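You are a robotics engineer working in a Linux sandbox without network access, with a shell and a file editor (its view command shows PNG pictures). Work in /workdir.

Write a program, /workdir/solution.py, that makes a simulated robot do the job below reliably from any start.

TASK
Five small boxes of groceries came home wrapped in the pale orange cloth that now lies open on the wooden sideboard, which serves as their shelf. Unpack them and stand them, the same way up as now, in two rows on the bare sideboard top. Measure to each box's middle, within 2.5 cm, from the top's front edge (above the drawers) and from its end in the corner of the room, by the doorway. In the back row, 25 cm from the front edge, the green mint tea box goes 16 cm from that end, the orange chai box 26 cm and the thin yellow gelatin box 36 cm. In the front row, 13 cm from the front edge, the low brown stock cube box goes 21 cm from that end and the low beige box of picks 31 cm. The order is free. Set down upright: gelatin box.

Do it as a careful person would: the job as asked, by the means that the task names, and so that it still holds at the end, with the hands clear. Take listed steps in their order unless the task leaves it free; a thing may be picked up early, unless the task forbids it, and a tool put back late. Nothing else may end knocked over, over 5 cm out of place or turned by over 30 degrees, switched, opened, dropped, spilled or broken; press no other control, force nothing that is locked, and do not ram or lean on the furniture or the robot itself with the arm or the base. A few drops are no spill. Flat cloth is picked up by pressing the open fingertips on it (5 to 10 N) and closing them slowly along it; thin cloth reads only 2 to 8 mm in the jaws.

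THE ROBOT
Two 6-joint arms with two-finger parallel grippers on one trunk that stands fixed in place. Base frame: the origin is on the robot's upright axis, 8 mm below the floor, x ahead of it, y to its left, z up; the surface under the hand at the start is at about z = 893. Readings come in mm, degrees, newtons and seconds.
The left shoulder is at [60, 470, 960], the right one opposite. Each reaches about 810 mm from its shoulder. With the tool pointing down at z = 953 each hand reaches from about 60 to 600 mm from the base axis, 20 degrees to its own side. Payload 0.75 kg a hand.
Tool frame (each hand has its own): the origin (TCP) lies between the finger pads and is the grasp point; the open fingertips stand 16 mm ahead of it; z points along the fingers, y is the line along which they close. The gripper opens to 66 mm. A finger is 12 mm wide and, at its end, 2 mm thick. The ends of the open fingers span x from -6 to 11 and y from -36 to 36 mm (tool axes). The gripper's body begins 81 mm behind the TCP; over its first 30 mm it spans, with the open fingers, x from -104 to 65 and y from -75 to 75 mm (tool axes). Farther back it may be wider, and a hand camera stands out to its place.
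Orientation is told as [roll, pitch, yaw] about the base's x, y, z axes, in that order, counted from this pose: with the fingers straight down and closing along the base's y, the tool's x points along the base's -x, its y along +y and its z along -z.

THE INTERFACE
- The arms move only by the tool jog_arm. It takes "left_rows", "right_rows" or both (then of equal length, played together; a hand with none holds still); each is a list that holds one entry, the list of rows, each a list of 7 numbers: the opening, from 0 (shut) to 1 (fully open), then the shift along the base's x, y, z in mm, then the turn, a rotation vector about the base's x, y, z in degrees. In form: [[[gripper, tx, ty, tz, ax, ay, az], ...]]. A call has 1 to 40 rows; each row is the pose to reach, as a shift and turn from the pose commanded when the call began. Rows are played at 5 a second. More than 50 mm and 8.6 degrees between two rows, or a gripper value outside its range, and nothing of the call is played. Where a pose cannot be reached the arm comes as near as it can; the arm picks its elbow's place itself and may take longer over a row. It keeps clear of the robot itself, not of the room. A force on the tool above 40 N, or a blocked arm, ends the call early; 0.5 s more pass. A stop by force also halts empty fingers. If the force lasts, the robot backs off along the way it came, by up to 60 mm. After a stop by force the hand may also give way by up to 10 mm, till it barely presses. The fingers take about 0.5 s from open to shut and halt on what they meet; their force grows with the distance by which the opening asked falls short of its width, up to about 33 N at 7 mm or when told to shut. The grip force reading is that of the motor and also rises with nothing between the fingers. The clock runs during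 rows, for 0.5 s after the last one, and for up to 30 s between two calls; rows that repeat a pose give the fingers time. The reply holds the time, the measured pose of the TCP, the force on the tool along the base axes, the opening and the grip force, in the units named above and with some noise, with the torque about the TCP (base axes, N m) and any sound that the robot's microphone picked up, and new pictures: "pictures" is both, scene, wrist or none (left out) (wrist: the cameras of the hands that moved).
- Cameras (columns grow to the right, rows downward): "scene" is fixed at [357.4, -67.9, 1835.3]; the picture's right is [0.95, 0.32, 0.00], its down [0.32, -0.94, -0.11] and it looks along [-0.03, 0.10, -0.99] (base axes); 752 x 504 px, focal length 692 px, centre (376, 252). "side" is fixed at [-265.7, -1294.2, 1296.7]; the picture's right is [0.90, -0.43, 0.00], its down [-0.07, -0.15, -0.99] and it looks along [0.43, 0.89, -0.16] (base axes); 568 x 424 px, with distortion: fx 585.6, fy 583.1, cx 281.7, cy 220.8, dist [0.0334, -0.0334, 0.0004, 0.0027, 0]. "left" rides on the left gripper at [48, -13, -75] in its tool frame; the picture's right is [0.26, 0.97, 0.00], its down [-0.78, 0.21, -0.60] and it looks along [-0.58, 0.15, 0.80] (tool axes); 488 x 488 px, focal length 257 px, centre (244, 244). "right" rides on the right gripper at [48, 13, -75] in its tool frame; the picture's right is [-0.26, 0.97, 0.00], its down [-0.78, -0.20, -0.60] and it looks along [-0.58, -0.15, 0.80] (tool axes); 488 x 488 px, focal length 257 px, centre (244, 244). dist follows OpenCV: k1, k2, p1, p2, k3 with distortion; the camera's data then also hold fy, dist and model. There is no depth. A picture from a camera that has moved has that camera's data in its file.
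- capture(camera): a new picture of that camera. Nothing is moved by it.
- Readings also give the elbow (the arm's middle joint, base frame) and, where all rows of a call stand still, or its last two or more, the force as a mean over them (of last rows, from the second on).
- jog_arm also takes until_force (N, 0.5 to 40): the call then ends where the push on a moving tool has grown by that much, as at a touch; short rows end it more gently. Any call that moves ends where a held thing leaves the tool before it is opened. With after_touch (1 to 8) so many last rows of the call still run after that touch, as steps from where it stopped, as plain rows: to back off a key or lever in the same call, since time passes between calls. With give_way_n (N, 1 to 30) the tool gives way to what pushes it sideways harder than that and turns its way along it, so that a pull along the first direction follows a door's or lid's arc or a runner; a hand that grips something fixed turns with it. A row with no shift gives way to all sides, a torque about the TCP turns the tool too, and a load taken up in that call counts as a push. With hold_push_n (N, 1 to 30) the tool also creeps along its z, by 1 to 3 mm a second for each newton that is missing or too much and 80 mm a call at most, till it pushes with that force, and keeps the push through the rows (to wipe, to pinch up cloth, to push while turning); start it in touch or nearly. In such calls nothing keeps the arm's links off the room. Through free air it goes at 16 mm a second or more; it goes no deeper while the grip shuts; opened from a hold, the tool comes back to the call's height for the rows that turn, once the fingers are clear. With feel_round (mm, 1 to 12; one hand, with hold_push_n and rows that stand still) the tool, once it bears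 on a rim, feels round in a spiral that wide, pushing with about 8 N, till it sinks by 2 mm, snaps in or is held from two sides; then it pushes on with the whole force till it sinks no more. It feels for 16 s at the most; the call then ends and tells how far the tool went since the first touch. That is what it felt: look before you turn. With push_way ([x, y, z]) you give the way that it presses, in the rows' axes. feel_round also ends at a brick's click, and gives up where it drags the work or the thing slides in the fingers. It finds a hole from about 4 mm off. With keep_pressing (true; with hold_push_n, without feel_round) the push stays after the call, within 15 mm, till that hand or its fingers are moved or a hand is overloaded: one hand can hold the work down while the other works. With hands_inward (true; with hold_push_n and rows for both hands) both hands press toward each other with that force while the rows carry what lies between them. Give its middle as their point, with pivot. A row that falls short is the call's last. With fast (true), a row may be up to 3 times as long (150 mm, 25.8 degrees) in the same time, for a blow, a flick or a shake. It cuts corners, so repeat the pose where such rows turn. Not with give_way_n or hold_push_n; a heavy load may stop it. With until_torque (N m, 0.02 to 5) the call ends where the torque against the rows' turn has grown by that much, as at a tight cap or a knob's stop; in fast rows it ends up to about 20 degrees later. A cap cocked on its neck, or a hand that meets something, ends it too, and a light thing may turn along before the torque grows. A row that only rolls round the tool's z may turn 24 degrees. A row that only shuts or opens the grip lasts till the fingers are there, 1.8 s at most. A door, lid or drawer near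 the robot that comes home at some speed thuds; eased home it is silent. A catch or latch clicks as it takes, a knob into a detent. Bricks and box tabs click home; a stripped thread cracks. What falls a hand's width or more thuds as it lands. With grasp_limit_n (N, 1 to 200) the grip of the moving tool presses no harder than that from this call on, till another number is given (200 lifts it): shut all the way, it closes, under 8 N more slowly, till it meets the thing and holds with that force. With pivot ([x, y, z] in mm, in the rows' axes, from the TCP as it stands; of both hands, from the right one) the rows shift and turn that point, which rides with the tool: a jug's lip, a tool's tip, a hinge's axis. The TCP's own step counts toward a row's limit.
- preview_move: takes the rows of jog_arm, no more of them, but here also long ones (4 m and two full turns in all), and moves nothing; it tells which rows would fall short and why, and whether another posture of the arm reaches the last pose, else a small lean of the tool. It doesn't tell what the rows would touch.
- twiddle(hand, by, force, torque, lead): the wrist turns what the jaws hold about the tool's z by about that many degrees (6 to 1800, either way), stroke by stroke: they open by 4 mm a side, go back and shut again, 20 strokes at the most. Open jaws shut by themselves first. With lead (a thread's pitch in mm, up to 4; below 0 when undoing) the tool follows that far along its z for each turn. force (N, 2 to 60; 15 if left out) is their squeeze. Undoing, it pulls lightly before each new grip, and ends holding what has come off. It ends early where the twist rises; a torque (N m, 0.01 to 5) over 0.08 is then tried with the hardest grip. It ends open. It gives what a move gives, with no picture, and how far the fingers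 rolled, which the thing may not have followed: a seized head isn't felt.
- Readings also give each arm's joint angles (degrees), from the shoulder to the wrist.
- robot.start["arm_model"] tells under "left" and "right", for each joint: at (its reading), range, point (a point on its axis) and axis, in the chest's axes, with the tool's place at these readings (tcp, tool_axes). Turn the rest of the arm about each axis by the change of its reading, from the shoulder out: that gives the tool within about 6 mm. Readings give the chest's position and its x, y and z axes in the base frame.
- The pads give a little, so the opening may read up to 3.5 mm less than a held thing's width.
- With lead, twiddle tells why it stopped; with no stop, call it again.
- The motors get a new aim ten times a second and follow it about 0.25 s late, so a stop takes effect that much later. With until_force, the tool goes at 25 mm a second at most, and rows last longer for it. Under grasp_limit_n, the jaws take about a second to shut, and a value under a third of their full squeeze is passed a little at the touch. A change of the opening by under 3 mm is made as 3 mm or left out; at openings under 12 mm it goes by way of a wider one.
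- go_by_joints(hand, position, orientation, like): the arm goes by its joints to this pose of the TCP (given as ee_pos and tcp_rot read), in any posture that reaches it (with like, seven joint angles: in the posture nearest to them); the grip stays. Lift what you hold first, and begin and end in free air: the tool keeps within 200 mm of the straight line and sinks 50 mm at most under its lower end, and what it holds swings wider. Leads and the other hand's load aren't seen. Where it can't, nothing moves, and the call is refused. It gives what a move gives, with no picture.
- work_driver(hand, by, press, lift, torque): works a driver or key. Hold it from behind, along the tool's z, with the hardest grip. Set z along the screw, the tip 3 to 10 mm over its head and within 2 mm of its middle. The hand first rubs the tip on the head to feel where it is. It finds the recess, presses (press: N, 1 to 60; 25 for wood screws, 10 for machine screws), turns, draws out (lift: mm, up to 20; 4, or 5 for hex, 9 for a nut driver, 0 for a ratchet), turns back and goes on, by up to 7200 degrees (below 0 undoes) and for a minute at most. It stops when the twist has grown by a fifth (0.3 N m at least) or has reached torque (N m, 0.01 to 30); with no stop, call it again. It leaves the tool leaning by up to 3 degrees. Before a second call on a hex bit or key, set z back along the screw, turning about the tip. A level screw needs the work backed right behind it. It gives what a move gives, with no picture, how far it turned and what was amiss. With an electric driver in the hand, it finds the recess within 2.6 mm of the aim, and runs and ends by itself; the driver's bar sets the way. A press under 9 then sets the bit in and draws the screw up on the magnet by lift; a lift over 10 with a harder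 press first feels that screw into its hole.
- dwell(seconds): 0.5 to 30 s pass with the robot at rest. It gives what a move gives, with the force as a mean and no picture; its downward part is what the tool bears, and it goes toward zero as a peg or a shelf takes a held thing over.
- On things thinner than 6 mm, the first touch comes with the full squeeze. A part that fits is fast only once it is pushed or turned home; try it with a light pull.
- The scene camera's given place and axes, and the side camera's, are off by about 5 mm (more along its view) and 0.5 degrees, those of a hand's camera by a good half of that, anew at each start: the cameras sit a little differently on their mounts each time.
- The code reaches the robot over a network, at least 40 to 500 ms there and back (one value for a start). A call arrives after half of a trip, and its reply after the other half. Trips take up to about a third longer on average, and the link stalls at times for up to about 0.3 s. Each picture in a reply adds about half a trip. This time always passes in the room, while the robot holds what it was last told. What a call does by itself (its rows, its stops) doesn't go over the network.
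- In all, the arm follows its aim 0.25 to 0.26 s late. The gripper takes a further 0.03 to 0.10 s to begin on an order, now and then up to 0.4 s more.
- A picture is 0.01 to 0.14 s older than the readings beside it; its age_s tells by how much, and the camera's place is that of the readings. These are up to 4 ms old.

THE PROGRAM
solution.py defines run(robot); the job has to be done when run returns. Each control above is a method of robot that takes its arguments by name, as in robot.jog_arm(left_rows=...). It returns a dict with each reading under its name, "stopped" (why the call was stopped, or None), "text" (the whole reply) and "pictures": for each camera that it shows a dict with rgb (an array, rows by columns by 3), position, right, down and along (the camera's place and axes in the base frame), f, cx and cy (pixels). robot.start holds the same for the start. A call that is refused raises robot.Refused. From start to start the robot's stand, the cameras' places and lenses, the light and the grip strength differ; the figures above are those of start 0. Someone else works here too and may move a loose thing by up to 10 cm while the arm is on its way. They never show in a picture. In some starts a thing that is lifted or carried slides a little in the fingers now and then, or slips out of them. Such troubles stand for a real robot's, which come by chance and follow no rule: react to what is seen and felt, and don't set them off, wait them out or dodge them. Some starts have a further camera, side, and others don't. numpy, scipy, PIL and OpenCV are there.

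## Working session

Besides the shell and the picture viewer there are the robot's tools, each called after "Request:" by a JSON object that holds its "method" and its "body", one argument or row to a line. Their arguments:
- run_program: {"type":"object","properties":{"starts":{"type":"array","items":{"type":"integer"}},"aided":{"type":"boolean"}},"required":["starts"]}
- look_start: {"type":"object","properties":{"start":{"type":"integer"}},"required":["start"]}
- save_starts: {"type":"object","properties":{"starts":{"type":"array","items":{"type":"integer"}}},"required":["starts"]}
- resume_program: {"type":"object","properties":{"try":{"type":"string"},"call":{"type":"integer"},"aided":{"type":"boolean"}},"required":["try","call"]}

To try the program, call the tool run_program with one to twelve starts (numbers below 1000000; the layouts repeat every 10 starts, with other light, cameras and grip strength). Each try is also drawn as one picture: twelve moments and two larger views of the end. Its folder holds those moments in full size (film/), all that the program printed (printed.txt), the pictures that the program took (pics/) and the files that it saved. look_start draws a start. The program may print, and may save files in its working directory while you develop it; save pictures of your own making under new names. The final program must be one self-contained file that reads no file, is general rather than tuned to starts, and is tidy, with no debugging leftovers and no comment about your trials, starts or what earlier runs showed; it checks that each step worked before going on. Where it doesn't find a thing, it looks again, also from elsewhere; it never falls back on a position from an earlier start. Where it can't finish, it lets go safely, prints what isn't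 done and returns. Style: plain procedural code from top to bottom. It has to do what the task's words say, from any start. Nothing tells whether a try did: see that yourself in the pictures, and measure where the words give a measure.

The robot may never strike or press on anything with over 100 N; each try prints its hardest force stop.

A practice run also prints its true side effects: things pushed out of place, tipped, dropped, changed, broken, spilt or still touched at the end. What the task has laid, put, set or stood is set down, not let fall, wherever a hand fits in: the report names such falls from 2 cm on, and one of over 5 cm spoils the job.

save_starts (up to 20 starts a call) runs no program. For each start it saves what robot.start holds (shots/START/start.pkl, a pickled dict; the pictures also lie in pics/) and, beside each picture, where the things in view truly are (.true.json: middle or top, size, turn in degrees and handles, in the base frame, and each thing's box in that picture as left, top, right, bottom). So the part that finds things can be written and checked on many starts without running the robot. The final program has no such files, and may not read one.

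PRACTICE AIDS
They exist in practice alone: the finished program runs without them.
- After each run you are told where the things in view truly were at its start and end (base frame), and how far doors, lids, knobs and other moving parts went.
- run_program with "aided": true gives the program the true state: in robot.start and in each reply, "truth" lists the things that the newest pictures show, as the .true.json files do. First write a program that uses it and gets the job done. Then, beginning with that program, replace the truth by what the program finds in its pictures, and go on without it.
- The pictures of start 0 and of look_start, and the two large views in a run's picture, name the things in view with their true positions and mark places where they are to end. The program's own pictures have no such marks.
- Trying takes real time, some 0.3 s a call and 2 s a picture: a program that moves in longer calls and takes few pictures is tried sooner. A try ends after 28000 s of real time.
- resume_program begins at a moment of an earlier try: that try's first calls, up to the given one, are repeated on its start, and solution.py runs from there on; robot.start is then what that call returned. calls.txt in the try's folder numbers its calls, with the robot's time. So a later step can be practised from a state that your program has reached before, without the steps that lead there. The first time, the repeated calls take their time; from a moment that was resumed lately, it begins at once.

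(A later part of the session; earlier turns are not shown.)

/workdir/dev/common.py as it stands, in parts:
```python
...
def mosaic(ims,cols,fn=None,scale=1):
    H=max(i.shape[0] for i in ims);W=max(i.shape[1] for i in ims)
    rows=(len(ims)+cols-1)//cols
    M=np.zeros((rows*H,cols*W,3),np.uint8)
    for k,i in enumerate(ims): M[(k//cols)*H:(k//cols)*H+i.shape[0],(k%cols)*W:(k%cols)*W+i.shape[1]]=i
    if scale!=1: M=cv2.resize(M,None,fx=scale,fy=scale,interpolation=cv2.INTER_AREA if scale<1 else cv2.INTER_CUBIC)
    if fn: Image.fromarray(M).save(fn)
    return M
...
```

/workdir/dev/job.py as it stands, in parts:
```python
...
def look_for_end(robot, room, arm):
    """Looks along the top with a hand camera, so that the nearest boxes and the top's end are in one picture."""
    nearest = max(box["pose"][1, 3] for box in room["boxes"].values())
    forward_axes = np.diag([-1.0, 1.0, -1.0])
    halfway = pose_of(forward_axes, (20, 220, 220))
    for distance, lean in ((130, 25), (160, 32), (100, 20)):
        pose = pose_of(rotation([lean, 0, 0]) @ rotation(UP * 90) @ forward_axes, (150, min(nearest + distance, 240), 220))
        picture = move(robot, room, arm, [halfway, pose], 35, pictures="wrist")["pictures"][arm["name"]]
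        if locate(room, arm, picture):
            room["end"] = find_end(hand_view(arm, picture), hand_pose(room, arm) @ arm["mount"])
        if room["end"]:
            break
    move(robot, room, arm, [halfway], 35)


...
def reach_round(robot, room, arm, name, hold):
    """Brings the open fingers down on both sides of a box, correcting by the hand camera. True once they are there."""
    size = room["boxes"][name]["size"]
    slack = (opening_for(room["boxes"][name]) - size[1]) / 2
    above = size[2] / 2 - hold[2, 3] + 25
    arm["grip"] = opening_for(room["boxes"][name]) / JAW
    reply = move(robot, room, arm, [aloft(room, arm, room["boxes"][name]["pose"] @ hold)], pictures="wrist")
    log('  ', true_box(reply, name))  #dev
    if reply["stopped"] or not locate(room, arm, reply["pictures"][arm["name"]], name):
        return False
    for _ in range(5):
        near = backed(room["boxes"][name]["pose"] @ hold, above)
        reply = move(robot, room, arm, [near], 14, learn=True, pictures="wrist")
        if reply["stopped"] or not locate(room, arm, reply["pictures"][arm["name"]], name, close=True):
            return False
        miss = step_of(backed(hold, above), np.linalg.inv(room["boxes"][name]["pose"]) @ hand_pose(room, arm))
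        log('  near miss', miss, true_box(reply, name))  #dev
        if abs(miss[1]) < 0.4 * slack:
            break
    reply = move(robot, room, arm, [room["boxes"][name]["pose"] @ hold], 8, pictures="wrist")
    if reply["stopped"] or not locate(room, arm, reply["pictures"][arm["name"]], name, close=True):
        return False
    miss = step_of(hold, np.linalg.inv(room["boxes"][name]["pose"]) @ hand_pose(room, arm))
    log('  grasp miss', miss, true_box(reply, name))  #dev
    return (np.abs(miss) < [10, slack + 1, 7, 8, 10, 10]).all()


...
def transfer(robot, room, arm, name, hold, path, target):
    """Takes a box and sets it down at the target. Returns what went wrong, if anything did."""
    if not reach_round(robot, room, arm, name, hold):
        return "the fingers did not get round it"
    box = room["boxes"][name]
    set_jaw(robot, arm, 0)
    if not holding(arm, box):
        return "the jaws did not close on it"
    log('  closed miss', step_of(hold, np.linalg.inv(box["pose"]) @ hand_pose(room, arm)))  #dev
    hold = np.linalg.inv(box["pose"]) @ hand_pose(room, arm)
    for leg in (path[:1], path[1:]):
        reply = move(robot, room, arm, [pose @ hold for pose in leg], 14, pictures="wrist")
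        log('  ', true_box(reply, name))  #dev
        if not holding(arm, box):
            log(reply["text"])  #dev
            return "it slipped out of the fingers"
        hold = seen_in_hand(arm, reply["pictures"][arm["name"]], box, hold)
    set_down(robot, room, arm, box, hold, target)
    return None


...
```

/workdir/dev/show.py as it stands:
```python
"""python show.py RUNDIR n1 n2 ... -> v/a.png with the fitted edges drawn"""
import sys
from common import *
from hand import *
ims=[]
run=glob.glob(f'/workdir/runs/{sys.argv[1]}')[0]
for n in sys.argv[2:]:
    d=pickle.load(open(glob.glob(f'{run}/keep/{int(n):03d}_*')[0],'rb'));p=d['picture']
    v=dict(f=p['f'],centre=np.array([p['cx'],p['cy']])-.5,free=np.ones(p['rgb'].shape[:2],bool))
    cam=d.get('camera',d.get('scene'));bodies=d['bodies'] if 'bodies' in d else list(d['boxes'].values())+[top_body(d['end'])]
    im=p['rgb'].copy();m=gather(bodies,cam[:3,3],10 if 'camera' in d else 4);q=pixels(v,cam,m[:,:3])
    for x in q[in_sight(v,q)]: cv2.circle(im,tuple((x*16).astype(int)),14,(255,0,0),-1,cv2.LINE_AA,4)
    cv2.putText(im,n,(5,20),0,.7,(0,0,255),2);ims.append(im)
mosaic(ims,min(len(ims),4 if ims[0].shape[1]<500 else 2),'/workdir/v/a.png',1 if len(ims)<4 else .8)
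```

Request:
{"method": "run_program", "body": {
  "starts": [20,21,23,25,27,28],
  "aided": true
}}

```text
start 20: the program ran to its end; ended at 333 s after 123 calls; force stops 0; side effects: none; picture: runs/009_start20/film.png
truly, at the start (base frame, mm): mint tea box middle [394.0, 25.0, 928.0], turned 84.0 degrees; sideboard top top [446.0, -184.0, 893.0], turned -96.0 degrees; chai box middle [380.0, -115.0, 928.0], turned 84.0 degrees; gelatin box middle [513.0, 12.0, 938.0], turned 84.0 degrees; stock cubes box middle [499.0, -127.0, 913.0], turned 84.0 degrees; picks box middle [456.0, -52.0, 913.0], turned 84.0 degrees; microfibre cloth middle [456.0, -52.0, 896.0], its own corners [[558.0, -161.0, 896.0], [567.0, 43.0, 897.0], [361.0, 52.0, 896.0], [352.0, -152.0, 896.0]], 100% lying open; batteries drawer middle [404.0, -72.0, 760.0], slid to 0.0 (shut 0.0, open 260.0); matches drawer middle [425.0, 142.0, 760.0], slid to 0.0 (shut 0.0, open 260.0); key dish middle [429.0, -353.0, 911.0], turned 84.0 degrees; tealights drawer middle [446.0, 356.0, 760.0], slid to 0.0 (shut 0.0, open 260.0); bulbs drawer middle [382.0, -285.0, 760.0], slid to 0.0 (shut 0.0, open 260.0)
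truly, at the end (base frame, mm): mint tea box middle [571.0, 316.0, 923.0], turned 84.0 degrees; sideboard top top [446.0, -184.0, 893.0], turned -96.0 degrees; chai box middle [559.0, 218.0, 923.0], turned 84.0 degrees; gelatin box middle [547.0, 117.0, 933.0], turned 84.0 degrees; stock cubes box middle [447.0, 279.0, 908.0], turned 84.0 degrees; picks box middle [434.0, 179.0, 908.0], turned 85.0 degrees; key dish middle [429.0, -353.0, 911.0], turned 84.0 degrees; microfibre cloth middle [457.0, -52.0, 896.0], its own corners [[558.0, -161.0, 896.0], [567.0, 43.0, 897.0], [362.0, 49.0, 898.0], [352.0, -150.0, 897.0]], 100% lying open; bulbs drawer middle [382.0, -285.0, 760.0], slid to 0.0 (shut 0.0, open 260.0)
truly, parts that move: batteries drawer slides from 0 (shut) to 260 (open) mm: 0 at the start, 0 to 0 on the way, 0 at the end; matches drawer slides from 0 (shut) to 260 (open) mm: 0 at the start, 0 to 0 on the way, 0 at the end; tealights drawer slides from 0 (shut) to 260 (open) mm: 0 at the start, 0 to 0 on the way, 0 at the end; bulbs drawer slides from 0 (shut) to 260 (open) mm: 0 at the start, 0 to 0 on the way, 0 at the end; pegs drawer slides from 0 (shut) to 260 (open) mm: 0 at the start, 0 to 0 on the way, 0 at the end; stamps drawer slides from 0 (shut) to 260 (open) mm: 0 at the start, 0 to 0 on the way, 0 at the end; keys drawer slides from 0 (shut) to 260 (open) mm: 0 at the start, 0 to 0 on the way, 0 at the end; air fryer temperature dial turns from 0 (shut) to 270 (open) degrees: 0 at the start, 0 to 0 on the way, 0 at the end

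start 21: the program crashed; ended at 43 s after 10 calls; force stops 0; side effects: none; picture: runs/009_start21/film.png
truly, at the start (base frame, mm): mint tea box middle [413.0, 55.0, 922.0], turned 88.0 degrees; sideboard top top [478.0, -150.0, 886.0], turned -92.0 degrees; chai box middle [408.0, -85.0, 922.0], turned 88.0 degrees; gelatin box middle [533.0, 50.0, 931.0], turned 88.0 degrees; stock cubes box middle [528.0, -90.0, 907.0], turned 88.0 degrees; picks box middle [481.0, -18.0, 907.0], turned 88.0 degrees; microfibre cloth middle [481.0, -18.0, 889.0], its own corners [[589.0, -121.0, 889.0], [585.0, 84.0, 891.0], [379.0, 80.0, 889.0], [383.0, -124.0, 889.0]], 100% lying open; batteries drawer middle [429.0, -41.0, 753.0], slid to 0.0 (shut 0.0, open 260.0); key dish middle [471.0, -320.0, 905.0], turned 88.0 degrees; bulbs drawer middle [421.0, -255.0, 753.0], slid to 0.0 (shut 0.0, open 260.0); matches drawer middle [437.0, 174.0, 753.0], slid to 0.0 (shut 0.0, open 260.0)
truly, at the end (base frame, mm): mint tea box middle [413.0, 55.0, 922.0], turned 88.0 degrees; sideboard top top [478.0, -150.0, 886.0], turned -92.0 degrees; chai box middle [408.0, -85.0, 922.0], turned 88.0 degrees; gelatin box middle [533.0, 50.0, 931.0], turned 88.0 degrees; stock cubes box middle [528.0, -90.0, 907.0], turned 88.0 degrees; picks box middle [481.0, -18.0, 907.0], turned 88.0 degrees; key dish middle [471.0, -320.0, 905.0], turned 88.0 degrees
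truly, parts that move: batteries drawer slides from 0 (shut) to 260 (open) mm: 0 at the start, 0 to 0 on the way, 0 at the end; bulbs drawer slides from 0 (shut) to 260 (open) mm: 0 at the start, 0 to 0 on the way, 0 at the end; matches drawer slides from 0 (shut) to 260 (open) mm: 0 at the start, 0 to 0 on the way, 0 at the end
Traceback (most recent call last):
  File "solution.py", line 840, in run
    plan = plan_next(room, arms, [name for name in BOXES if name in room["boxes"] and off_goal(room, name) > 14])
                                                                                      ~~~~~~~~^^^^^^^^^^^^
  File "solution.py", line 823, in off_goal
    return np.linalg.norm((room["boxes"][name]["pose"] - goal_of(room, name))[:2, 3])
                                                         ~~~~~~~^^^^^^^^^^^^
  File "solution.py", line 618, in goal_of
    return standing(from_front, room["end"] - from_end, BOXES[name]["size"][2] / 2, yaw)
                                ~~~~~~~~~~~~^~~~~~~~~~
TypeError: unsupported operand type(s) for -: 'NoneType' and 'int'

start 23: the program ran to its end; ended at 301 s after 110 calls; force stops 0; side effects: none; picture: runs/009_start23/film.png
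truly, at the start (base frame, mm): mint tea box middle [418.0, 63.0, 923.0], turned 93.0 degrees; sideboard top top [500.0, -135.0, 888.0], turned -87.0 degrees; chai box middle [424.0, -77.0, 923.0], turned 93.0 degrees; gelatin box middle [538.0, 68.0, 933.0], turned 93.0 degrees; stock cubes box middle [544.0, -71.0, 908.0], turned 93.0 degrees; picks box middle [491.0, -4.0, 908.0], turned 93.0 degrees; microfibre cloth middle [491.0, -4.0, 891.0], its own corners [[608.0, -96.0, 891.0], [586.0, 107.0, 892.0], [381.0, 86.0, 891.0], [403.0, -118.0, 891.0]], 100% lying open; batteries drawer middle [441.0, -31.0, 754.0], slid to 0.0 (shut 0.0, open 260.0); key dish middle [508.0, -305.0, 906.0], turned 93.0 degrees; bulbs drawer middle [452.0, -245.0, 754.0], slid to 0.0 (shut 0.0, open 260.0); matches drawer middle [431.0, 184.0, 754.0], slid to 0.0 (shut 0.0, open 260.0); tealights drawer middle [421.0, 398.0, 754.0], slid to 0.0 (shut 0.0, open 260.0)
truly, at the end (base frame, mm): mint tea box middle [545.0, 376.0, 918.0], turned 92.0 degrees; sideboard top top [500.0, -135.0, 888.0], turned -87.0 degrees; chai box middle [551.0, 277.0, 918.0], turned 93.0 degrees; gelatin box middle [554.0, 179.0, 928.0], turned 93.0 degrees; stock cubes box middle [428.0, 322.0, 903.0], turned 93.0 degrees; picks box middle [433.0, 224.0, 903.0], turned 93.0 degrees; key dish middle [508.0, -305.0, 906.0], turned 93.0 degrees; air fryer temperature dial middle [355.0, -608.0, 1119.0], turned to 0.0 degrees (shut 0.0, open 270.0)
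truly, parts that move: batteries drawer slides from 0 (shut) to 260 (open) mm: 0 at the start, 0 to 0 on the way, 0 at the end; bulbs drawer slides from 0 (shut) to 260 (open) mm: 0 at the start, 0 to 0 on the way, 0 at the end; matches drawer slides from 0 (shut) to 260 (open) mm: 0 at the start, 0 to 0 on the way, 0 at the end; tealights drawer slides from 0 (shut) to 260 (open) mm: 0 at the start, 0 to 0 on the way, 0 at the end; stamps drawer slides from 0 (shut) to 260 (open) mm: 0 at the start, 0 to 0 on the way, 0 at the end; pegs drawer slides from 0 (shut) to 260 (open) mm: 0 at the start, 0 to 0 on the way, 0 at the end; keys drawer slides from 0 (shut) to 260 (open) mm: 0 at the start, 0 to 0 on the way, 0 at the end; air fryer temperature dial turns from 0 (shut) to 270 (open) degrees: 0 at the start, 0 to 0 on the way, 0 at the end

start 25: the program crashed; ended at 43 s after 7 calls; force stops 0; side effects: none; picture: runs/009_start25/film.png
truly, at the start (base frame, mm): mint tea box middle [392.0, 96.0, 917.0], turned 96.0 degrees; sideboard top top [485.0, -97.0, 882.0], turned -84.0 degrees; chai box middle [407.0, -43.0, 917.0], turned 96.0 degrees; gelatin box middle [512.0, 108.0, 927.0], turned 96.0 degrees; stock cubes box middle [526.0, -31.0, 902.0], turned 96.0 degrees; picks box middle [469.0, 34.0, 902.0], turned 96.0 degrees; microfibre cloth middle [469.0, 33.0, 885.0], its own corners [[591.0, -53.0, 885.0], [558.0, 149.0, 886.0], [354.0, 117.0, 885.0], [387.0, -85.0, 885.0]], 100% lying open; tealights drawer middle [378.0, 431.0, 749.0], slid to 0.0 (shut 0.0, open 260.0); batteries drawer middle [421.0, 4.0, 749.0], slid to 0.0 (shut 0.0, open 260.0); matches drawer middle [399.0, 217.0, 749.0], slid to 0.0 (shut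 0.0, open 260.0); key dish middle [502.0, -267.0, 900.0], turned 96.0 degrees; bulbs drawer middle [443.0, -210.0, 749.0], slid to 0.0 (shut 0.0, open 260.0)
truly, at the end (base frame, mm): mint tea box middle [392.0, 96.0, 917.0], turned 96.0 degrees; sideboard top top [485.0, -97.0, 882.0], turned -84.0 degrees; chai box middle [407.0, -43.0, 917.0], turned 96.0 degrees; gelatin box middle [512.0, 108.0, 927.0], turned 96.0 degrees; stock cubes box middle [526.0, -31.0, 902.0], turned 96.0 degrees; picks box middle [469.0, 34.0, 902.0], turned 96.0 degrees; key dish middle [502.0, -267.0, 900.0], turned 96.0 degrees
truly, parts that move: tealights drawer slides from 0 (shut) to 260 (open) mm: 0 at the start, 0 to 0 on the way, 0 at the end; batteries drawer slides from 0 (shut) to 260 (open) mm: 0 at the start, 0 to 0 on the way, 0 at the end; matches drawer slides from 0 (shut) to 260 (open) mm: 0 at the start, 0 to 0 on the way, 0 at the end; bulbs drawer slides from 0 (shut) to 260 (open) mm: 0 at the start, 0 to 0 on the way, 0 at the end
Traceback (most recent call last):
  File "solution.py", line 840, in run
    plan = plan_next(room, arms, [name for name in BOXES if name in room["boxes"] and off_goal(room, name) > 14])
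                                                                                      ~~~~~~~~^^^^^^^^^^^^
  File "solution.py", line 823, in off_goal
    return np.linalg.norm((room["boxes"][name]["pose"] - goal_of(room, name))[:2, 3])
                                                         ~~~~~~~^^^^^^^^^^^^
  File "solution.py", line 618, in goal_of
    return standing(from_front, room["end"] - from_end, BOXES[name]["size"][2] / 2, yaw)
                                ~~~~~~~~~~~~^~~~~~~~~~
TypeError: unsupported operand type(s) for -: 'NoneType' and 'int'

start 27: the program ran to its end; ended at 238 s after 81 calls; force stops 0; side effects: none; picture: runs/009_start27/film.png
truly, at the start (base frame, mm): mint tea box middle [381.0, 112.0, 916.0], turned 96.0 degrees; sideboard top top [475.0, -82.0, 881.0], turned -84.0 degrees; chai box middle [396.0, -28.0, 916.0], turned 96.0 degrees; gelatin box middle [501.0, 124.0, 925.0], turned 96.0 degrees; stock cubes box middle [515.0, -15.0, 901.0], turned 96.0 degrees; picks box middle [458.0, 49.0, 901.0], turned 96.0 degrees; air fryer temperature dial middle [358.0, -562.0, 1111.0], turned to 0.0 degrees (shut 0.0, open 270.0); air fryer timer dial middle [367.0, -651.0, 1111.0], turned to 0.0 degrees (shut 0.0, open 270.0); air fryer basket middle [431.0, -599.0, 969.0], slid to 0.0 (shut 0.0, open 195.0); air fryer middle [511.0, -591.0, 1036.0], turned -84.0 degrees; key dish middle [493.0, -251.0, 899.0], turned 96.0 degrees; microfibre cloth middle [458.0, 49.0, 883.0], its own corners [[580.0, -37.0, 884.0], [547.0, 165.0, 885.0], [343.0, 132.0, 883.0], [377.0, -70.0, 883.0]], 100% lying open; matches drawer middle [388.0, 233.0, 747.0], slid to 0.0 (shut 0.0, open 260.0); tealights drawer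 middle [365.0, 446.0, 747.0], slid to 0.0 (shut 0.0, open 260.0); air fryer plug middle [682.0, -341.0, 1046.0], turned -84.0 degrees; pencils drawer middle [456.0, -408.0, 747.0], slid to 0.0 (shut 0.0, open 260.0)
truly, at the end (base frame, mm): mint tea box middle [492.0, 430.0, 911.0], turned 96.0 degrees; sideboard top top [475.0, -82.0, 881.0], turned -84.0 degrees; chai box middle [503.0, 333.0, 911.0], turned 97.0 degrees; gelatin box middle [511.0, 233.0, 921.0], turned 96.0 degrees; stock cubes box middle [377.0, 368.0, 896.0], turned 97.0 degrees; picks box middle [387.0, 271.0, 896.0], turned 97.0 degrees; air fryer temperature dial middle [358.0, -562.0, 1111.0], turned to 0.0 degrees (shut 0.0, open 270.0); key dish middle [493.0, -251.0, 899.0], turned 96.0 degrees; microfibre cloth middle [458.0, 49.0, 883.0], its own corners [[580.0, -37.0, 884.0], [547.0, 165.0, 885.0], [343.0, 132.0, 885.0], [377.0, -70.0, 884.0]], 100% lying open; matches drawer middle [388.0, 233.0, 747.0], slid to 0.0 (shut 0.0, open 260.0)
truly, parts that move: air fryer temperature dial turns from 0 (shut) to 270 (open) degrees: 0 at the start, 0 to 0 on the way, 0 at the end; air fryer timer dial turns from 0 (shut) to 270 (open) degrees: 0 at the start, 0 to 0 on the way, 0 at the end; air fryer basket slides from 0 (shut) to 195 (open) mm: 0 at the start, 0 to 0 on the way, 0 at the end; matches drawer slides from 0 (shut) to 260 (open) mm: 0 at the start, 0 to 0 on the way, 0 at the end; tealights drawer slides from 0 (shut) to 260 (open) mm: 0 at the start, 0 to 0 on the way, 0 at the end; pencils drawer slides from 0 (shut) to 260 (open) mm: 0 at the start, 0 to 0 on the way, 0 at the end; batteries drawer slides from 0 (shut) to 260 (open) mm: 0 at the start, 0 to 0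 on the way, 0 at the end; bulbs drawer slides from 0 (shut) to 260 (open) mm: 0 at the start, 0 to 0 on the way, 0 at the end

start 28: the program ran to its end; ended at 277 s after 94 calls; force stops 0; side effects: none; picture: runs/009_start28/film.png
truly, at the start (base frame, mm): mint tea box middle [374.0, 94.0, 922.0], turned 93.0 degrees; sideboard top top [456.0, -105.0, 887.0], turned -87.0 degrees; chai box middle [381.0, -46.0, 922.0], turned 93.0 degrees; gelatin box middle [494.0, 99.0, 932.0], turned 93.0 degrees; stock cubes box middle [500.0, -41.0, 907.0], turned 93.0 degrees; picks box middle [447.0, 27.0, 907.0], turned 93.0 degrees; air fryer temperature dial middle [311.0, -577.0, 1117.0], turned to 0.0 degrees (shut 0.0, open 270.0); air fryer middle [463.0, -615.0, 1042.0], turned -87.0 degrees; air fryer basket middle [383.0, -619.0, 975.0], slid to 0.0 (shut 0.0, open 195.0); microfibre cloth middle [447.0, 27.0, 890.0], its own corners [[564.0, -66.0, 890.0], [542.0, 138.0, 891.0], [337.0, 116.0, 890.0], [359.0, -87.0, 890.0]], 100% lying open; key dish middle [464.0, -275.0, 905.0], turned 93.0 degrees; air fryer plug middle [648.0, -376.0, 1052.0], turned -87.0 degrees; matches drawer middle [387.0, 214.0, 753.0], slid to 0.0 (shut 0.0, open 260.0); tealights drawer middle [377.0, 429.0, 753.0], slid to 0.0 (shut 0.0, open 260.0); air fryer cord middle [635.0, -459.0, 916.0]; pencils drawer middle [418.0, -429.0, 753.0], slid to 0.0 (shut 0.0, open 260.0)
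truly, at the end (base frame, mm): mint tea box middle [504.0, 413.0, 917.0], turned 92.0 degrees; sideboard top top [456.0, -105.0, 887.0], turned -87.0 degrees; chai box middle [510.0, 311.0, 917.0], turned 94.0 degrees; gelatin box middle [511.0, 206.0, 927.0], turned 93.0 degrees; stock cubes box middle [387.0, 354.0, 902.0], turned 92.0 degrees; picks box middle [390.0, 253.0, 902.0], turned 93.0 degrees; air fryer temperature dial middle [311.0, -577.0, 1117.0], turned to 0.0 degrees (shut 0.0, open 270.0); key dish middle [464.0, -275.0, 905.0], turned 93.0 degrees; microfibre cloth middle [447.0, 27.0, 890.0], its own corners [[564.0, -66.0, 890.0], [542.0, 138.0, 891.0], [337.0, 116.0, 891.0], [359.0, -87.0, 891.0]], 100% lying open; matches drawer middle [387.0, 214.0, 753.0], slid to 0.0 (shut 0.0, open 260.0)
truly, parts that move: air fryer temperature dial turns from 0 (shut) to 270 (open) degrees: 0 at the start, 0 to 0 on the way, 0 at the end; air fryer basket slides from 0 (shut) to 195 (open) mm: 0 at the start, 0 to 0 on the way, 0 at the end; matches drawer slides from 0 (shut) to 260 (open) mm: 0 at the start, 0 to 0 on the way, 0 at the end; tealights drawer slides from 0 (shut) to 260 (open) mm: 0 at the start, 0 to 0 on the way, 0 at the end; pencils drawer slides from 0 (shut) to 260 (open) mm: 0 at the start, 0 to 0 on the way, 0 at the end; bulbs drawer slides from 0 (shut) to 260 (open) mm: 0 at the start, 0 to 0 on the way, 0 at the end; batteries drawer slides from 0 (shut) to 260 (open) mm: 0 at the start, 0 to 0 on the way, 0 at the end; pegs drawer slides from 0 (shut) to 260 (open) mm: 0 at the start, 0 to 0 on the way, 0 at the end
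```

```bash
cd /workdir; grep -H "FINAL\|TROUBLE" runs/009*/out.txt; for s in 21 25; do cat runs/009_start$s/out.txt | sed 's/  */ /g' | grep -v "m0\." | cut -c1-200; done; cd dev; python show.py 009_start21 1 2 3 4; cp ../v/a.png ../v/b.png;  python show.py 009_start25 1 2 3 4; python -c "
from common import *
mosaic([np.array(Image.open(f'../v/{n}.png')) for n in 'ba'],2,'../v/a.png',.8)"
```

```text
runs/009_start20/out.txt:FINAL min(0,4) t0 cha(-1,2) t0 gel(0,1) t0 sto(0,5) t0 pic(0,2) t0
runs/009_start23/out.txt:FINAL min(2,4) t0 cha(1,4) t0 gel(0,2) t0 sto(0,4) t0 pic(-1,4) t0
runs/009_start27/out.txt:FINAL min(3,2) t0 cha(0,3) t0 gel(0,1) t0 sto(2,2) t0 pic(0,1) t0
runs/009_start28/out.txt:FINAL min(-4,7) t0 cha(-2,8) t0 gel(2,3) t0 sto(-1,7) t0 pic(0,5) t0
 jog left 15 miss [ 2.5 2.2 0. -0.4 -0.8 0.3] w 66.1 F [ 4.3 -11.5 8.7] q4 101 
 jog right 15 miss [ 0.1 -3.5 2.3 0.8 -0.5 -0.1] w 66.1 F [ 3.1 11. 5. ] q4 101 
SURVEY 1 end None clutter 320 
 jog left 65 miss [-24.6 1.6 -13. -3.2 4.7 -15.9] w 66.1 F [ 9.1 -10.2 8.9] q4 26 
 LOOK 2 err [-4.7 -1.3 4.1 -0.9 2.8 -3.7] min 0.00/0 pic 0.00/0 gel 0.00/0 cha 0.00/0 sto 0.00/0 top 0.58/2
 jog left 47 miss [-17.6 0.8 -21.1 -1.9 6.5 -12.6] w 66.1 F [ 6.9 -6.6 7.3] q4 33 
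 LOOK 3 err [-5.6 -1.5 -2.3 -1.9 3.7 -2.5] min 0.00/0 pic 0.00/0 gel 0.00/0 cha 0.00/0 sto 0.00/0 top 0.75/2
 jog left 75 miss [-37.5 20.1 -12.4 -1.1 7. -21.3] w 66.1 F [ 0.6 -1.6 3.4] q4 28 
 LOOK 4 err [19.7 -2.6 3.5 -1.1 -5.2 -5.9] min 0.00/0 pic 0.00/0 gel 0.00/0 cha 0.00/0 sto 0.00/0 top 0.49/3
 jog left 12 miss [-2. 2.7 2.1 -0. -0.4 0.3] w 66.1 F [ 12.9 -13.3 8.9] q4 78 
 jog left 15 miss [ 1.5 3.1 2.2 -0.8 -0.2 -0.1] w 66.1 F [ 4.2 -11. 7.1] q4 101 
SURVEY 5 end None clutter 320 
 jog left 15 miss [ 1.5 1.1 -4.2 0.5 -0. -0.1] w 66.1 F [-1.1 9.4 -9.9] q4 102 
 jog right 15 miss [-0.9 -2.5 1.4 0.8 -0.1 -0.1] w 66.1 F [ 3.6 12.6 6.6] q4 101 
SURVEY 1 end None clutter 199 
 jog left 31 miss [-2.3 -0.1 -1.9 -0.3 0.9 -1.9] w 66.1 F [-21.5 19.5 -14.9] q4 41 
 LOOK 2 err [-2.8 -0.5 2.6 -1.1 2.2 -2.6] gel 0.00/0 min 0.00/0 pic 0.00/0 cha 0.00/0 sto 0.00/0 top 0.76/2
 jog left 30 miss [-0.8 1.2 -0.3 -0.1 -0.4 0. ] w 66.1 F [-19.9 17.4 -14.4] q4 48 
 LOOK 3 err [-2.7 -0.3 2.4 -1.1 2.3 -2.3] gel 0.00/0 min 0.00/0 pic 0.00/0 cha 0.00/0 sto 0.00/0 top 0.75/2
 jog left 31 miss [-6.5 2.2 -0. -0.9 1.2 -4.9] w 66.1 F [-22.5 19.8 -17.7] q4 34 
 LOOK 4 err [-2.5 -0.7 3.3 -1.1 2. -2.9] gel 0.00/0 min 0.00/0 pic 0.00/0 cha 0.00/0 sto 0.00/0 top 0.75/2
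 jog left 15 miss [-2.4 2.6 5.3 -1.2 -0.2 0.2] w 66.1 F [ 10.3 -10.9 9.9] q4 91 
 jog left 16 miss [ 1.2 2.1 0.6 -0.5 -1. 0.4] w 66.1 F [ 5.2 -11.5 7.6] q4 101 
SURVEY 5 end None clutter 199 
```

View /workdir/v/a.png

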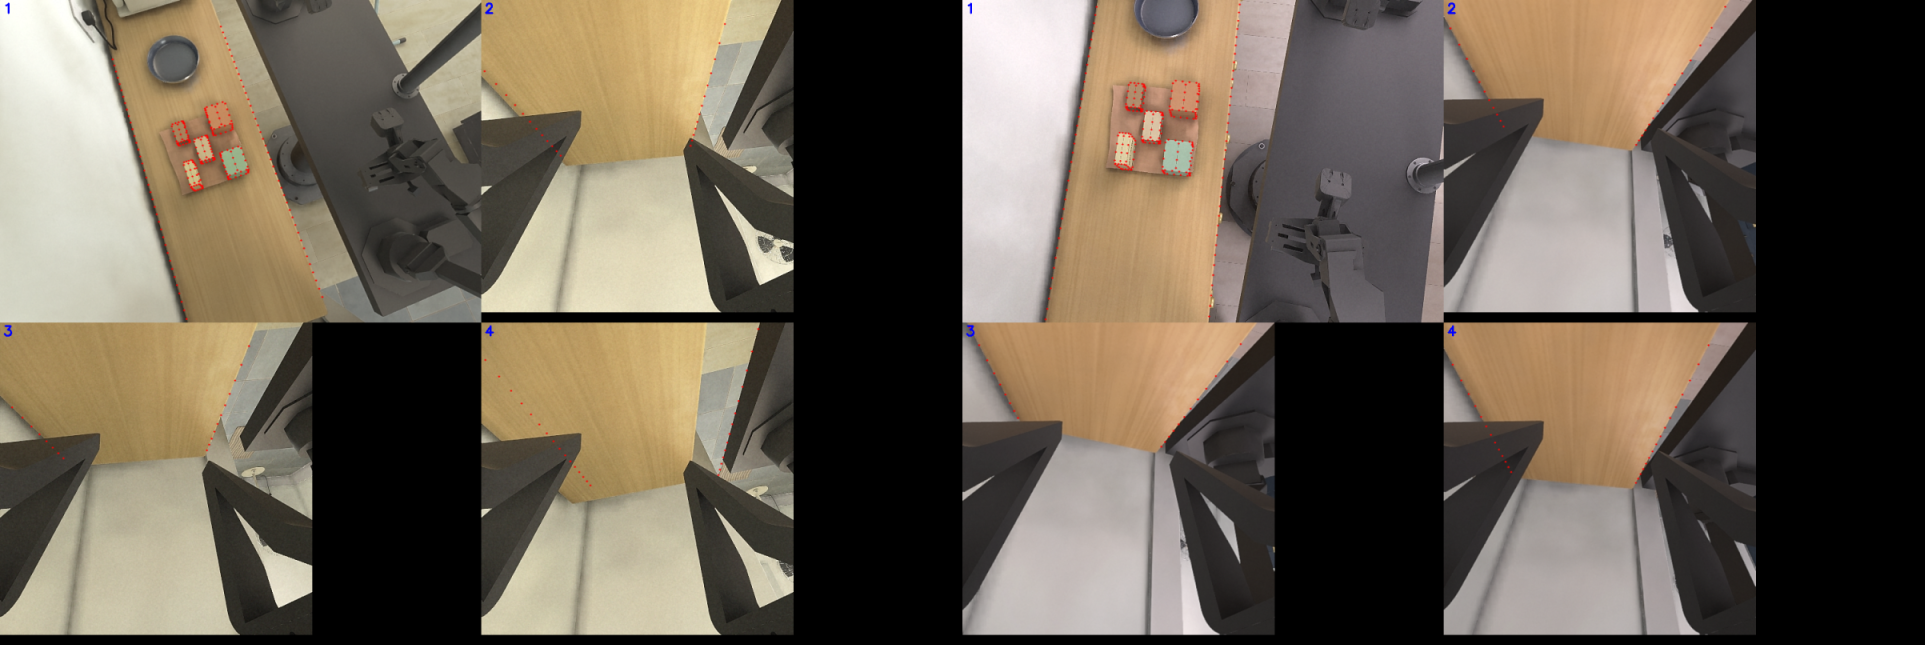

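```bash
cd /workdir; sed -i 's/rotation(\[lean, 0, 0\]) @ rotation(UP \* 90)/rotation([-lean, 0, 0]) @ rotation(UP * 90)/' dev/job.py
cat > dev/digest.py <<'E'
"""python digest.py RUNGLOB [v]: one line per transfer (v) or only the odd ones"""
import sys,glob,re,numpy as np
V=len(sys.argv)>2
vec=lambda l:np.array(re.search(r'\[([^\]]*)\]',l).group(1).split(),float)
for f in sorted(glob.glob(f'/workdir/runs/{sys.argv[1]}/out.txt')):
    txt=open(f).read();parts=txt.split('PLAN ')
    mer={};
    for k,m,a in re.findall(r'\n +([a-z ]+) \[.*m(\d\.\d+)/(\d\.\d+)',txt): mer.setdefault(k[:3],[]).append((float(m),float(m)-float(a)))
    ns=txt.count('SURVEY');F=max(np.linalg.norm(vec(l[l.index(' F '):])) for l in txt.split('\n') if ' F [' in l)
    print(f.split('/')[-2],len(parts)-1,'moves','F%.0f'%F,' '.join('%s %.2f/%.2f%s'%(k,*np.min(v,0),'' if len(v)==ns else ' MISSED%d'%(ns-len(v))) for k,v in sorted(mer.items()) if k in('cha','sto') or len(v)<ns),*re.findall('FINAL.*',txt))
    for p in parts[1:]:
        L=p.split('\n');near=[vec(l)[1] for l in L if 'near miss' in l];g=[vec(l)[:3] for l in L if 'grasp miss' in l];c=[vec(l)[:3] for l in L if 'closed miss' in l]
        held=[(float(l.split()[2]),vec(l)) for l in L if 'HELD' in l];down=[vec(l)[2] for l in L if l.startswith('  down')]
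        stop=[l[l.index('q4'):] for l in L if 'jog' in l and len(l[l.index('q4'):].split())>2];tr=[l for l in L if 'TROUBLE' in l]
        odd=tr or stop or len(near)>3 or any(m<.4 or abs(v[2])>6 or abs(v[4])>5 for m,v in held) or len(down)>3 or (g and abs(g[-1][1])>2.4 and L[0][:3] in('min','cha'))
        if V or odd: print('   ',re.sub(' +',' ',L[0].split('[')[0]),'near',near,'g',*g,'c',*c,'held',' '.join('%.1f:%.0f,%.0f°'%(m,v[2],v[4]) for m,v in held),'down',down,*stop,*tr)
E
python dev/digest.py '009*' v | sed 's/np.float64//g; s/  */ /g; s/[()]//g'
```

```text
009_start20 9 moves F36 cha 0.52/0.44 sto 0.42/0.14 FINAL min0,4 t0 cha-1,2 t0 gel0,1 t0 sto0,5 t0 pic0,2 t0
 mint tea left lean 5 near [-1.9, 1.9, 0.1] g [-0.8 -1.4 -6.3] c [-1. -1.1 -6.5] held 0.7:0,1° 0.7:0,-0° 0.7:-0,-1° 0.7:-0,0° down [-0.9, -1.1]
 gelatin right lean 45 near [-0.6] g [-2.4 0.6 -3.5] c [-0.3 -1. -1.6] held 0.7:-0,-0° 0.7:0,0° 0.7:0,-0° 0.7:-2,1° down [-1.8, -1.0]
 gelatin left lean 35 near [-2.1] g [ 0.4 -1.1 0.2] c [ 0.4 -1. 0. ] held 0.7:0,0° 0.7:-0,-0° 0.7:-0,0° 0.7:0,1° down [3.3, 1.7]
 chai right lean 5 near [-0.0] g [1.5 1. 1. ] c [ 1.2 1.6 -0.3] held 0.6:0,0° 0.7:-0,-1° 0.6:0,1° 0.6:0,0° down [0.3, -0.4]
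 chai left lean 10 near [-3.4, 0.3] g [ 0.2 1. -2.1] c [ 0.3 0.7 -4.6] held 0.6:1,0° 0.6:0,-0° 0.6:0,-0° 0.6:-0,-1° down [1.5, 0.7]
 stock cube right lean 10 near [-1.6] g [-1.1 0.8 1. ] c [-1.2 1.9 -3.5] held 0.7:1,-0° 0.7:-0,0° 0.7:0,-0° 0.7:-4,2° down [-1.3, -1.9]
 stock cube left lean 10 near [0.3] g [-3.3 -1.7 -6.1] c [-4. -1.2 -6.1] held 0.6:-0,2° 0.6:1,-2° 0.6:4,0° 0.5:-7,-0° down [-1.6, -1.3]
 picks right lean 35 near [1.7] g [ 2.6 -1.7 1.2] c [ 2.4 -2.1 0.4] held 0.7:-0,0° 0.7:0,-0° 0.7:-0,-0° 0.7:-0,0° down [-2.8, -2.1]
 picks left lean 0 near [-2.0] g [-1.7 2.2 1.2] c [-1.5 2.3 -0.9] held 0.6:1,-6° 0.7:-0,0° 0.7:-2,-0° 0.7:-5,-0° down [3.0, 3.0]
009_start21 0 moves F21 cha 0.59/0.59 sto 0.44/0.44
009_start23 8 moves F32 cha 0.58/0.51 sto 0.42/0.28 FINAL min2,4 t0 cha1,4 t0 gel0,2 t0 sto0,4 t0 pic-1,4 t0
 mint tea left lean 0 near [-0.5] g [-2.2 -0.7 0.7] c [-2.8 0.4 1. ] held 0.8:-0,-0° 0.8:0,0° 0.7:-0,0° 0.8:-0,1° 0.7:-5,0° down [-1.1, -4.9, -4.7]
 gelatin left lean 40 near [-0.4] g [ 0.1 -0.5 -2.5] c [-2.3 -2.1 -2.5] held 0.6:-0,1° 0.7:1,-1° 0.7:0,-0° 0.6:-0,0° 0.7:-0,1° down [1.5, -2.0, -1.9]
 chai left lean 40 near [1.4, -0.3] g [ 0.5 1.6 -4.1] c [-0.7 1. -3.5] held 0.7:-0,0° 0.7:0,-0° 0.7:-0,-0° 0.7:-0,-0° down [-3.5, -5.1]
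 chai left lean 0 near [0.7] g [ 1.6 -1.2 0.2] c [ 1.9 -0.5 -1. ] held 0.8:0,-0° 0.7:0,0° 0.7:0,-0° 0.7:-0,1° down [-0.5, -1.1]
 stock cube right lean 45 near [4.7] g [ 2.6 0. -0.4] c [ 3.9 -0.9 0.2] held 0.7:-0,0° 0.7:0,-0° 0.7:-0,1° 0.6:-0,1° down [-0.8, -2.5]
 stock cube left lean 0 near [-0.9] g [ 1.7 0.7 -1.1] c [ 1.8 -0.4 -2.7] held 0.7:0,-0° 0.7:-0,0° 0.6:0,-0° 0.7:-0,-0° down [-2.2, -2.5]
 picks left lean 35 near [0.1] g [ 2. -1.1 0.5] c [ 0.3 -1.3 1.7] held 0.7:0,0° 0.7:-0,0° 0.7:0,0° 0.7:0,-0° down [1.6, 0.8]
 picks left lean 20 near [1.2] g [ 1.5 -0.3 -0.1] c [ 1.3 0.8 -3.8] held 0.7:0,-0° 0.7:-0,0° 0.6:-0,-0° 0.7:-1,0° down [-3.3, -3.8]
009_start25 0 moves F35 cha 0.57/0.57 sto 0.54/0.39
009_start27 6 moves F29 cha 0.49/0.49 sto 0.53/0.37 FINAL min3,2 t0 cha0,3 t0 gel0,1 t0 sto2,2 t0 pic0,1 t0
 mint tea left lean 0 near [-1.0] g [-0. 0.6 -2. ] c [ 0.3 0.6 -2.6] held 0.7:1,0° 0.7:6,3° 0.7:0,-0° 0.7:-2,1° down [-0.7, -3.2]
 gelatin left lean 10 near [-0.9] g [ 0.5 0.4 -2.9] c [ 1. 1.7 -6. ] held 0.6:-0,-1° 0.6:7,2° 0.7:0,0° 0.7:-1,1° down [-0.5, -1.1]
 chai left lean 20 near [-0.6] g [-0.6 1.1 -2.4] c [-0.2 1.4 -5.6] held 0.6:0,0° 0.7:-0,0° 0.7:0,-0° 0.7:-1,1° down [-0.7, -2.3]
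 picks left lean 10 near [-0.8] g [ 0.4 0.6 -1.2] c [ 0.5 0.8 -3.8] held 0.6:0,-0° 0.6:4,1° 0.6:0,-1° 0.6:-4,0° down [-0.5, -1.1]
 stock cube left lean 45 near [-1.8] g [-1. -0.8 -1.1] c [-2.3 -0.5 -0.4] held 0.6:-0,-1° 0.7:0,1° 0.7:-0,-0° 0.7:0,-0° down [2.4, 0.3]
 stock cube left lean 20 near [-0.2] g [ 2.1 0.4 -3.8] c [ 1. -0.6 -4.2] held 0.7:-0,-0° 0.6:-0,-0° 0.6:-2,0° 0.6:-0,1° down [-0.6, -0.6]
009_start28 7 moves F33 cha 0.40/0.31 sto 0.50/0.22 FINAL min-4,7 t0 cha-2,8 t0 gel2,3 t0 sto-1,7 t0 pic0,5 t0
 mint tea left lean 0 near [-0.3] g [-0.5 1. -0.7] c [-0.3 0.6 -1.9] held 0.7:0,-0° 0.7:0,0° 0.7:-0,-1° 0.7:-3,-0° down [0.6, 0.6]
 gelatin left lean 15 near [0.8] g [-0. -0.6 0.7] c [-0.8 0.4 -2.4] held 0.7:0,-0° 0.6:-0,-1° 0.7:-0,1° 0.7:-1,-0° down [0.2, -0.2]
 chai left lean 20 near [-1.1] g [-0.1 2. 0.1] c [-0.6 1.5 -3.8] held 0.7:2,0° 0.7:0,0° 0.7:-1,-1° 0.7:-2,0° down [2.8, 3.2]
 stock cube right lean 35 near [2.7] g [ 1. 0. -1.5] c [ 1.6 -0.9 -1.8] held 0.6:0,0° 0.7:-0,-0° 0.7:-0,0° 0.7:0,-0° down [-1.1, -1.7]
 stock cube right lean 25 near [2.2] g [-0.8 -0.6 -0.4] c [ 1.1 -0.9 0.2] held 0.6:0,0° 0.6:-0,-0° 0.6:0,1° 0.7:-1,-2° down [0.8, -1.6]
 stock cube left lean 0 near [0.1] g [-1.3 0.7 -0.8] c [-0.9 0.6 -2. ] held 0.7:-0,2° 0.7:0,-1° 0.6:-0,-2° 0.6:-5,1° down [0.3, 0.5]
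 picks left lean 15 near [0.2] g [ 0.5 -0.1 -2.2] c [ 1.3 1.5 -5.7] held 0.6:0,-0° 0.6:-0,-0° 0.6:-0,-2° 0.6:-2,-0° down [0.3, -0.0]
```

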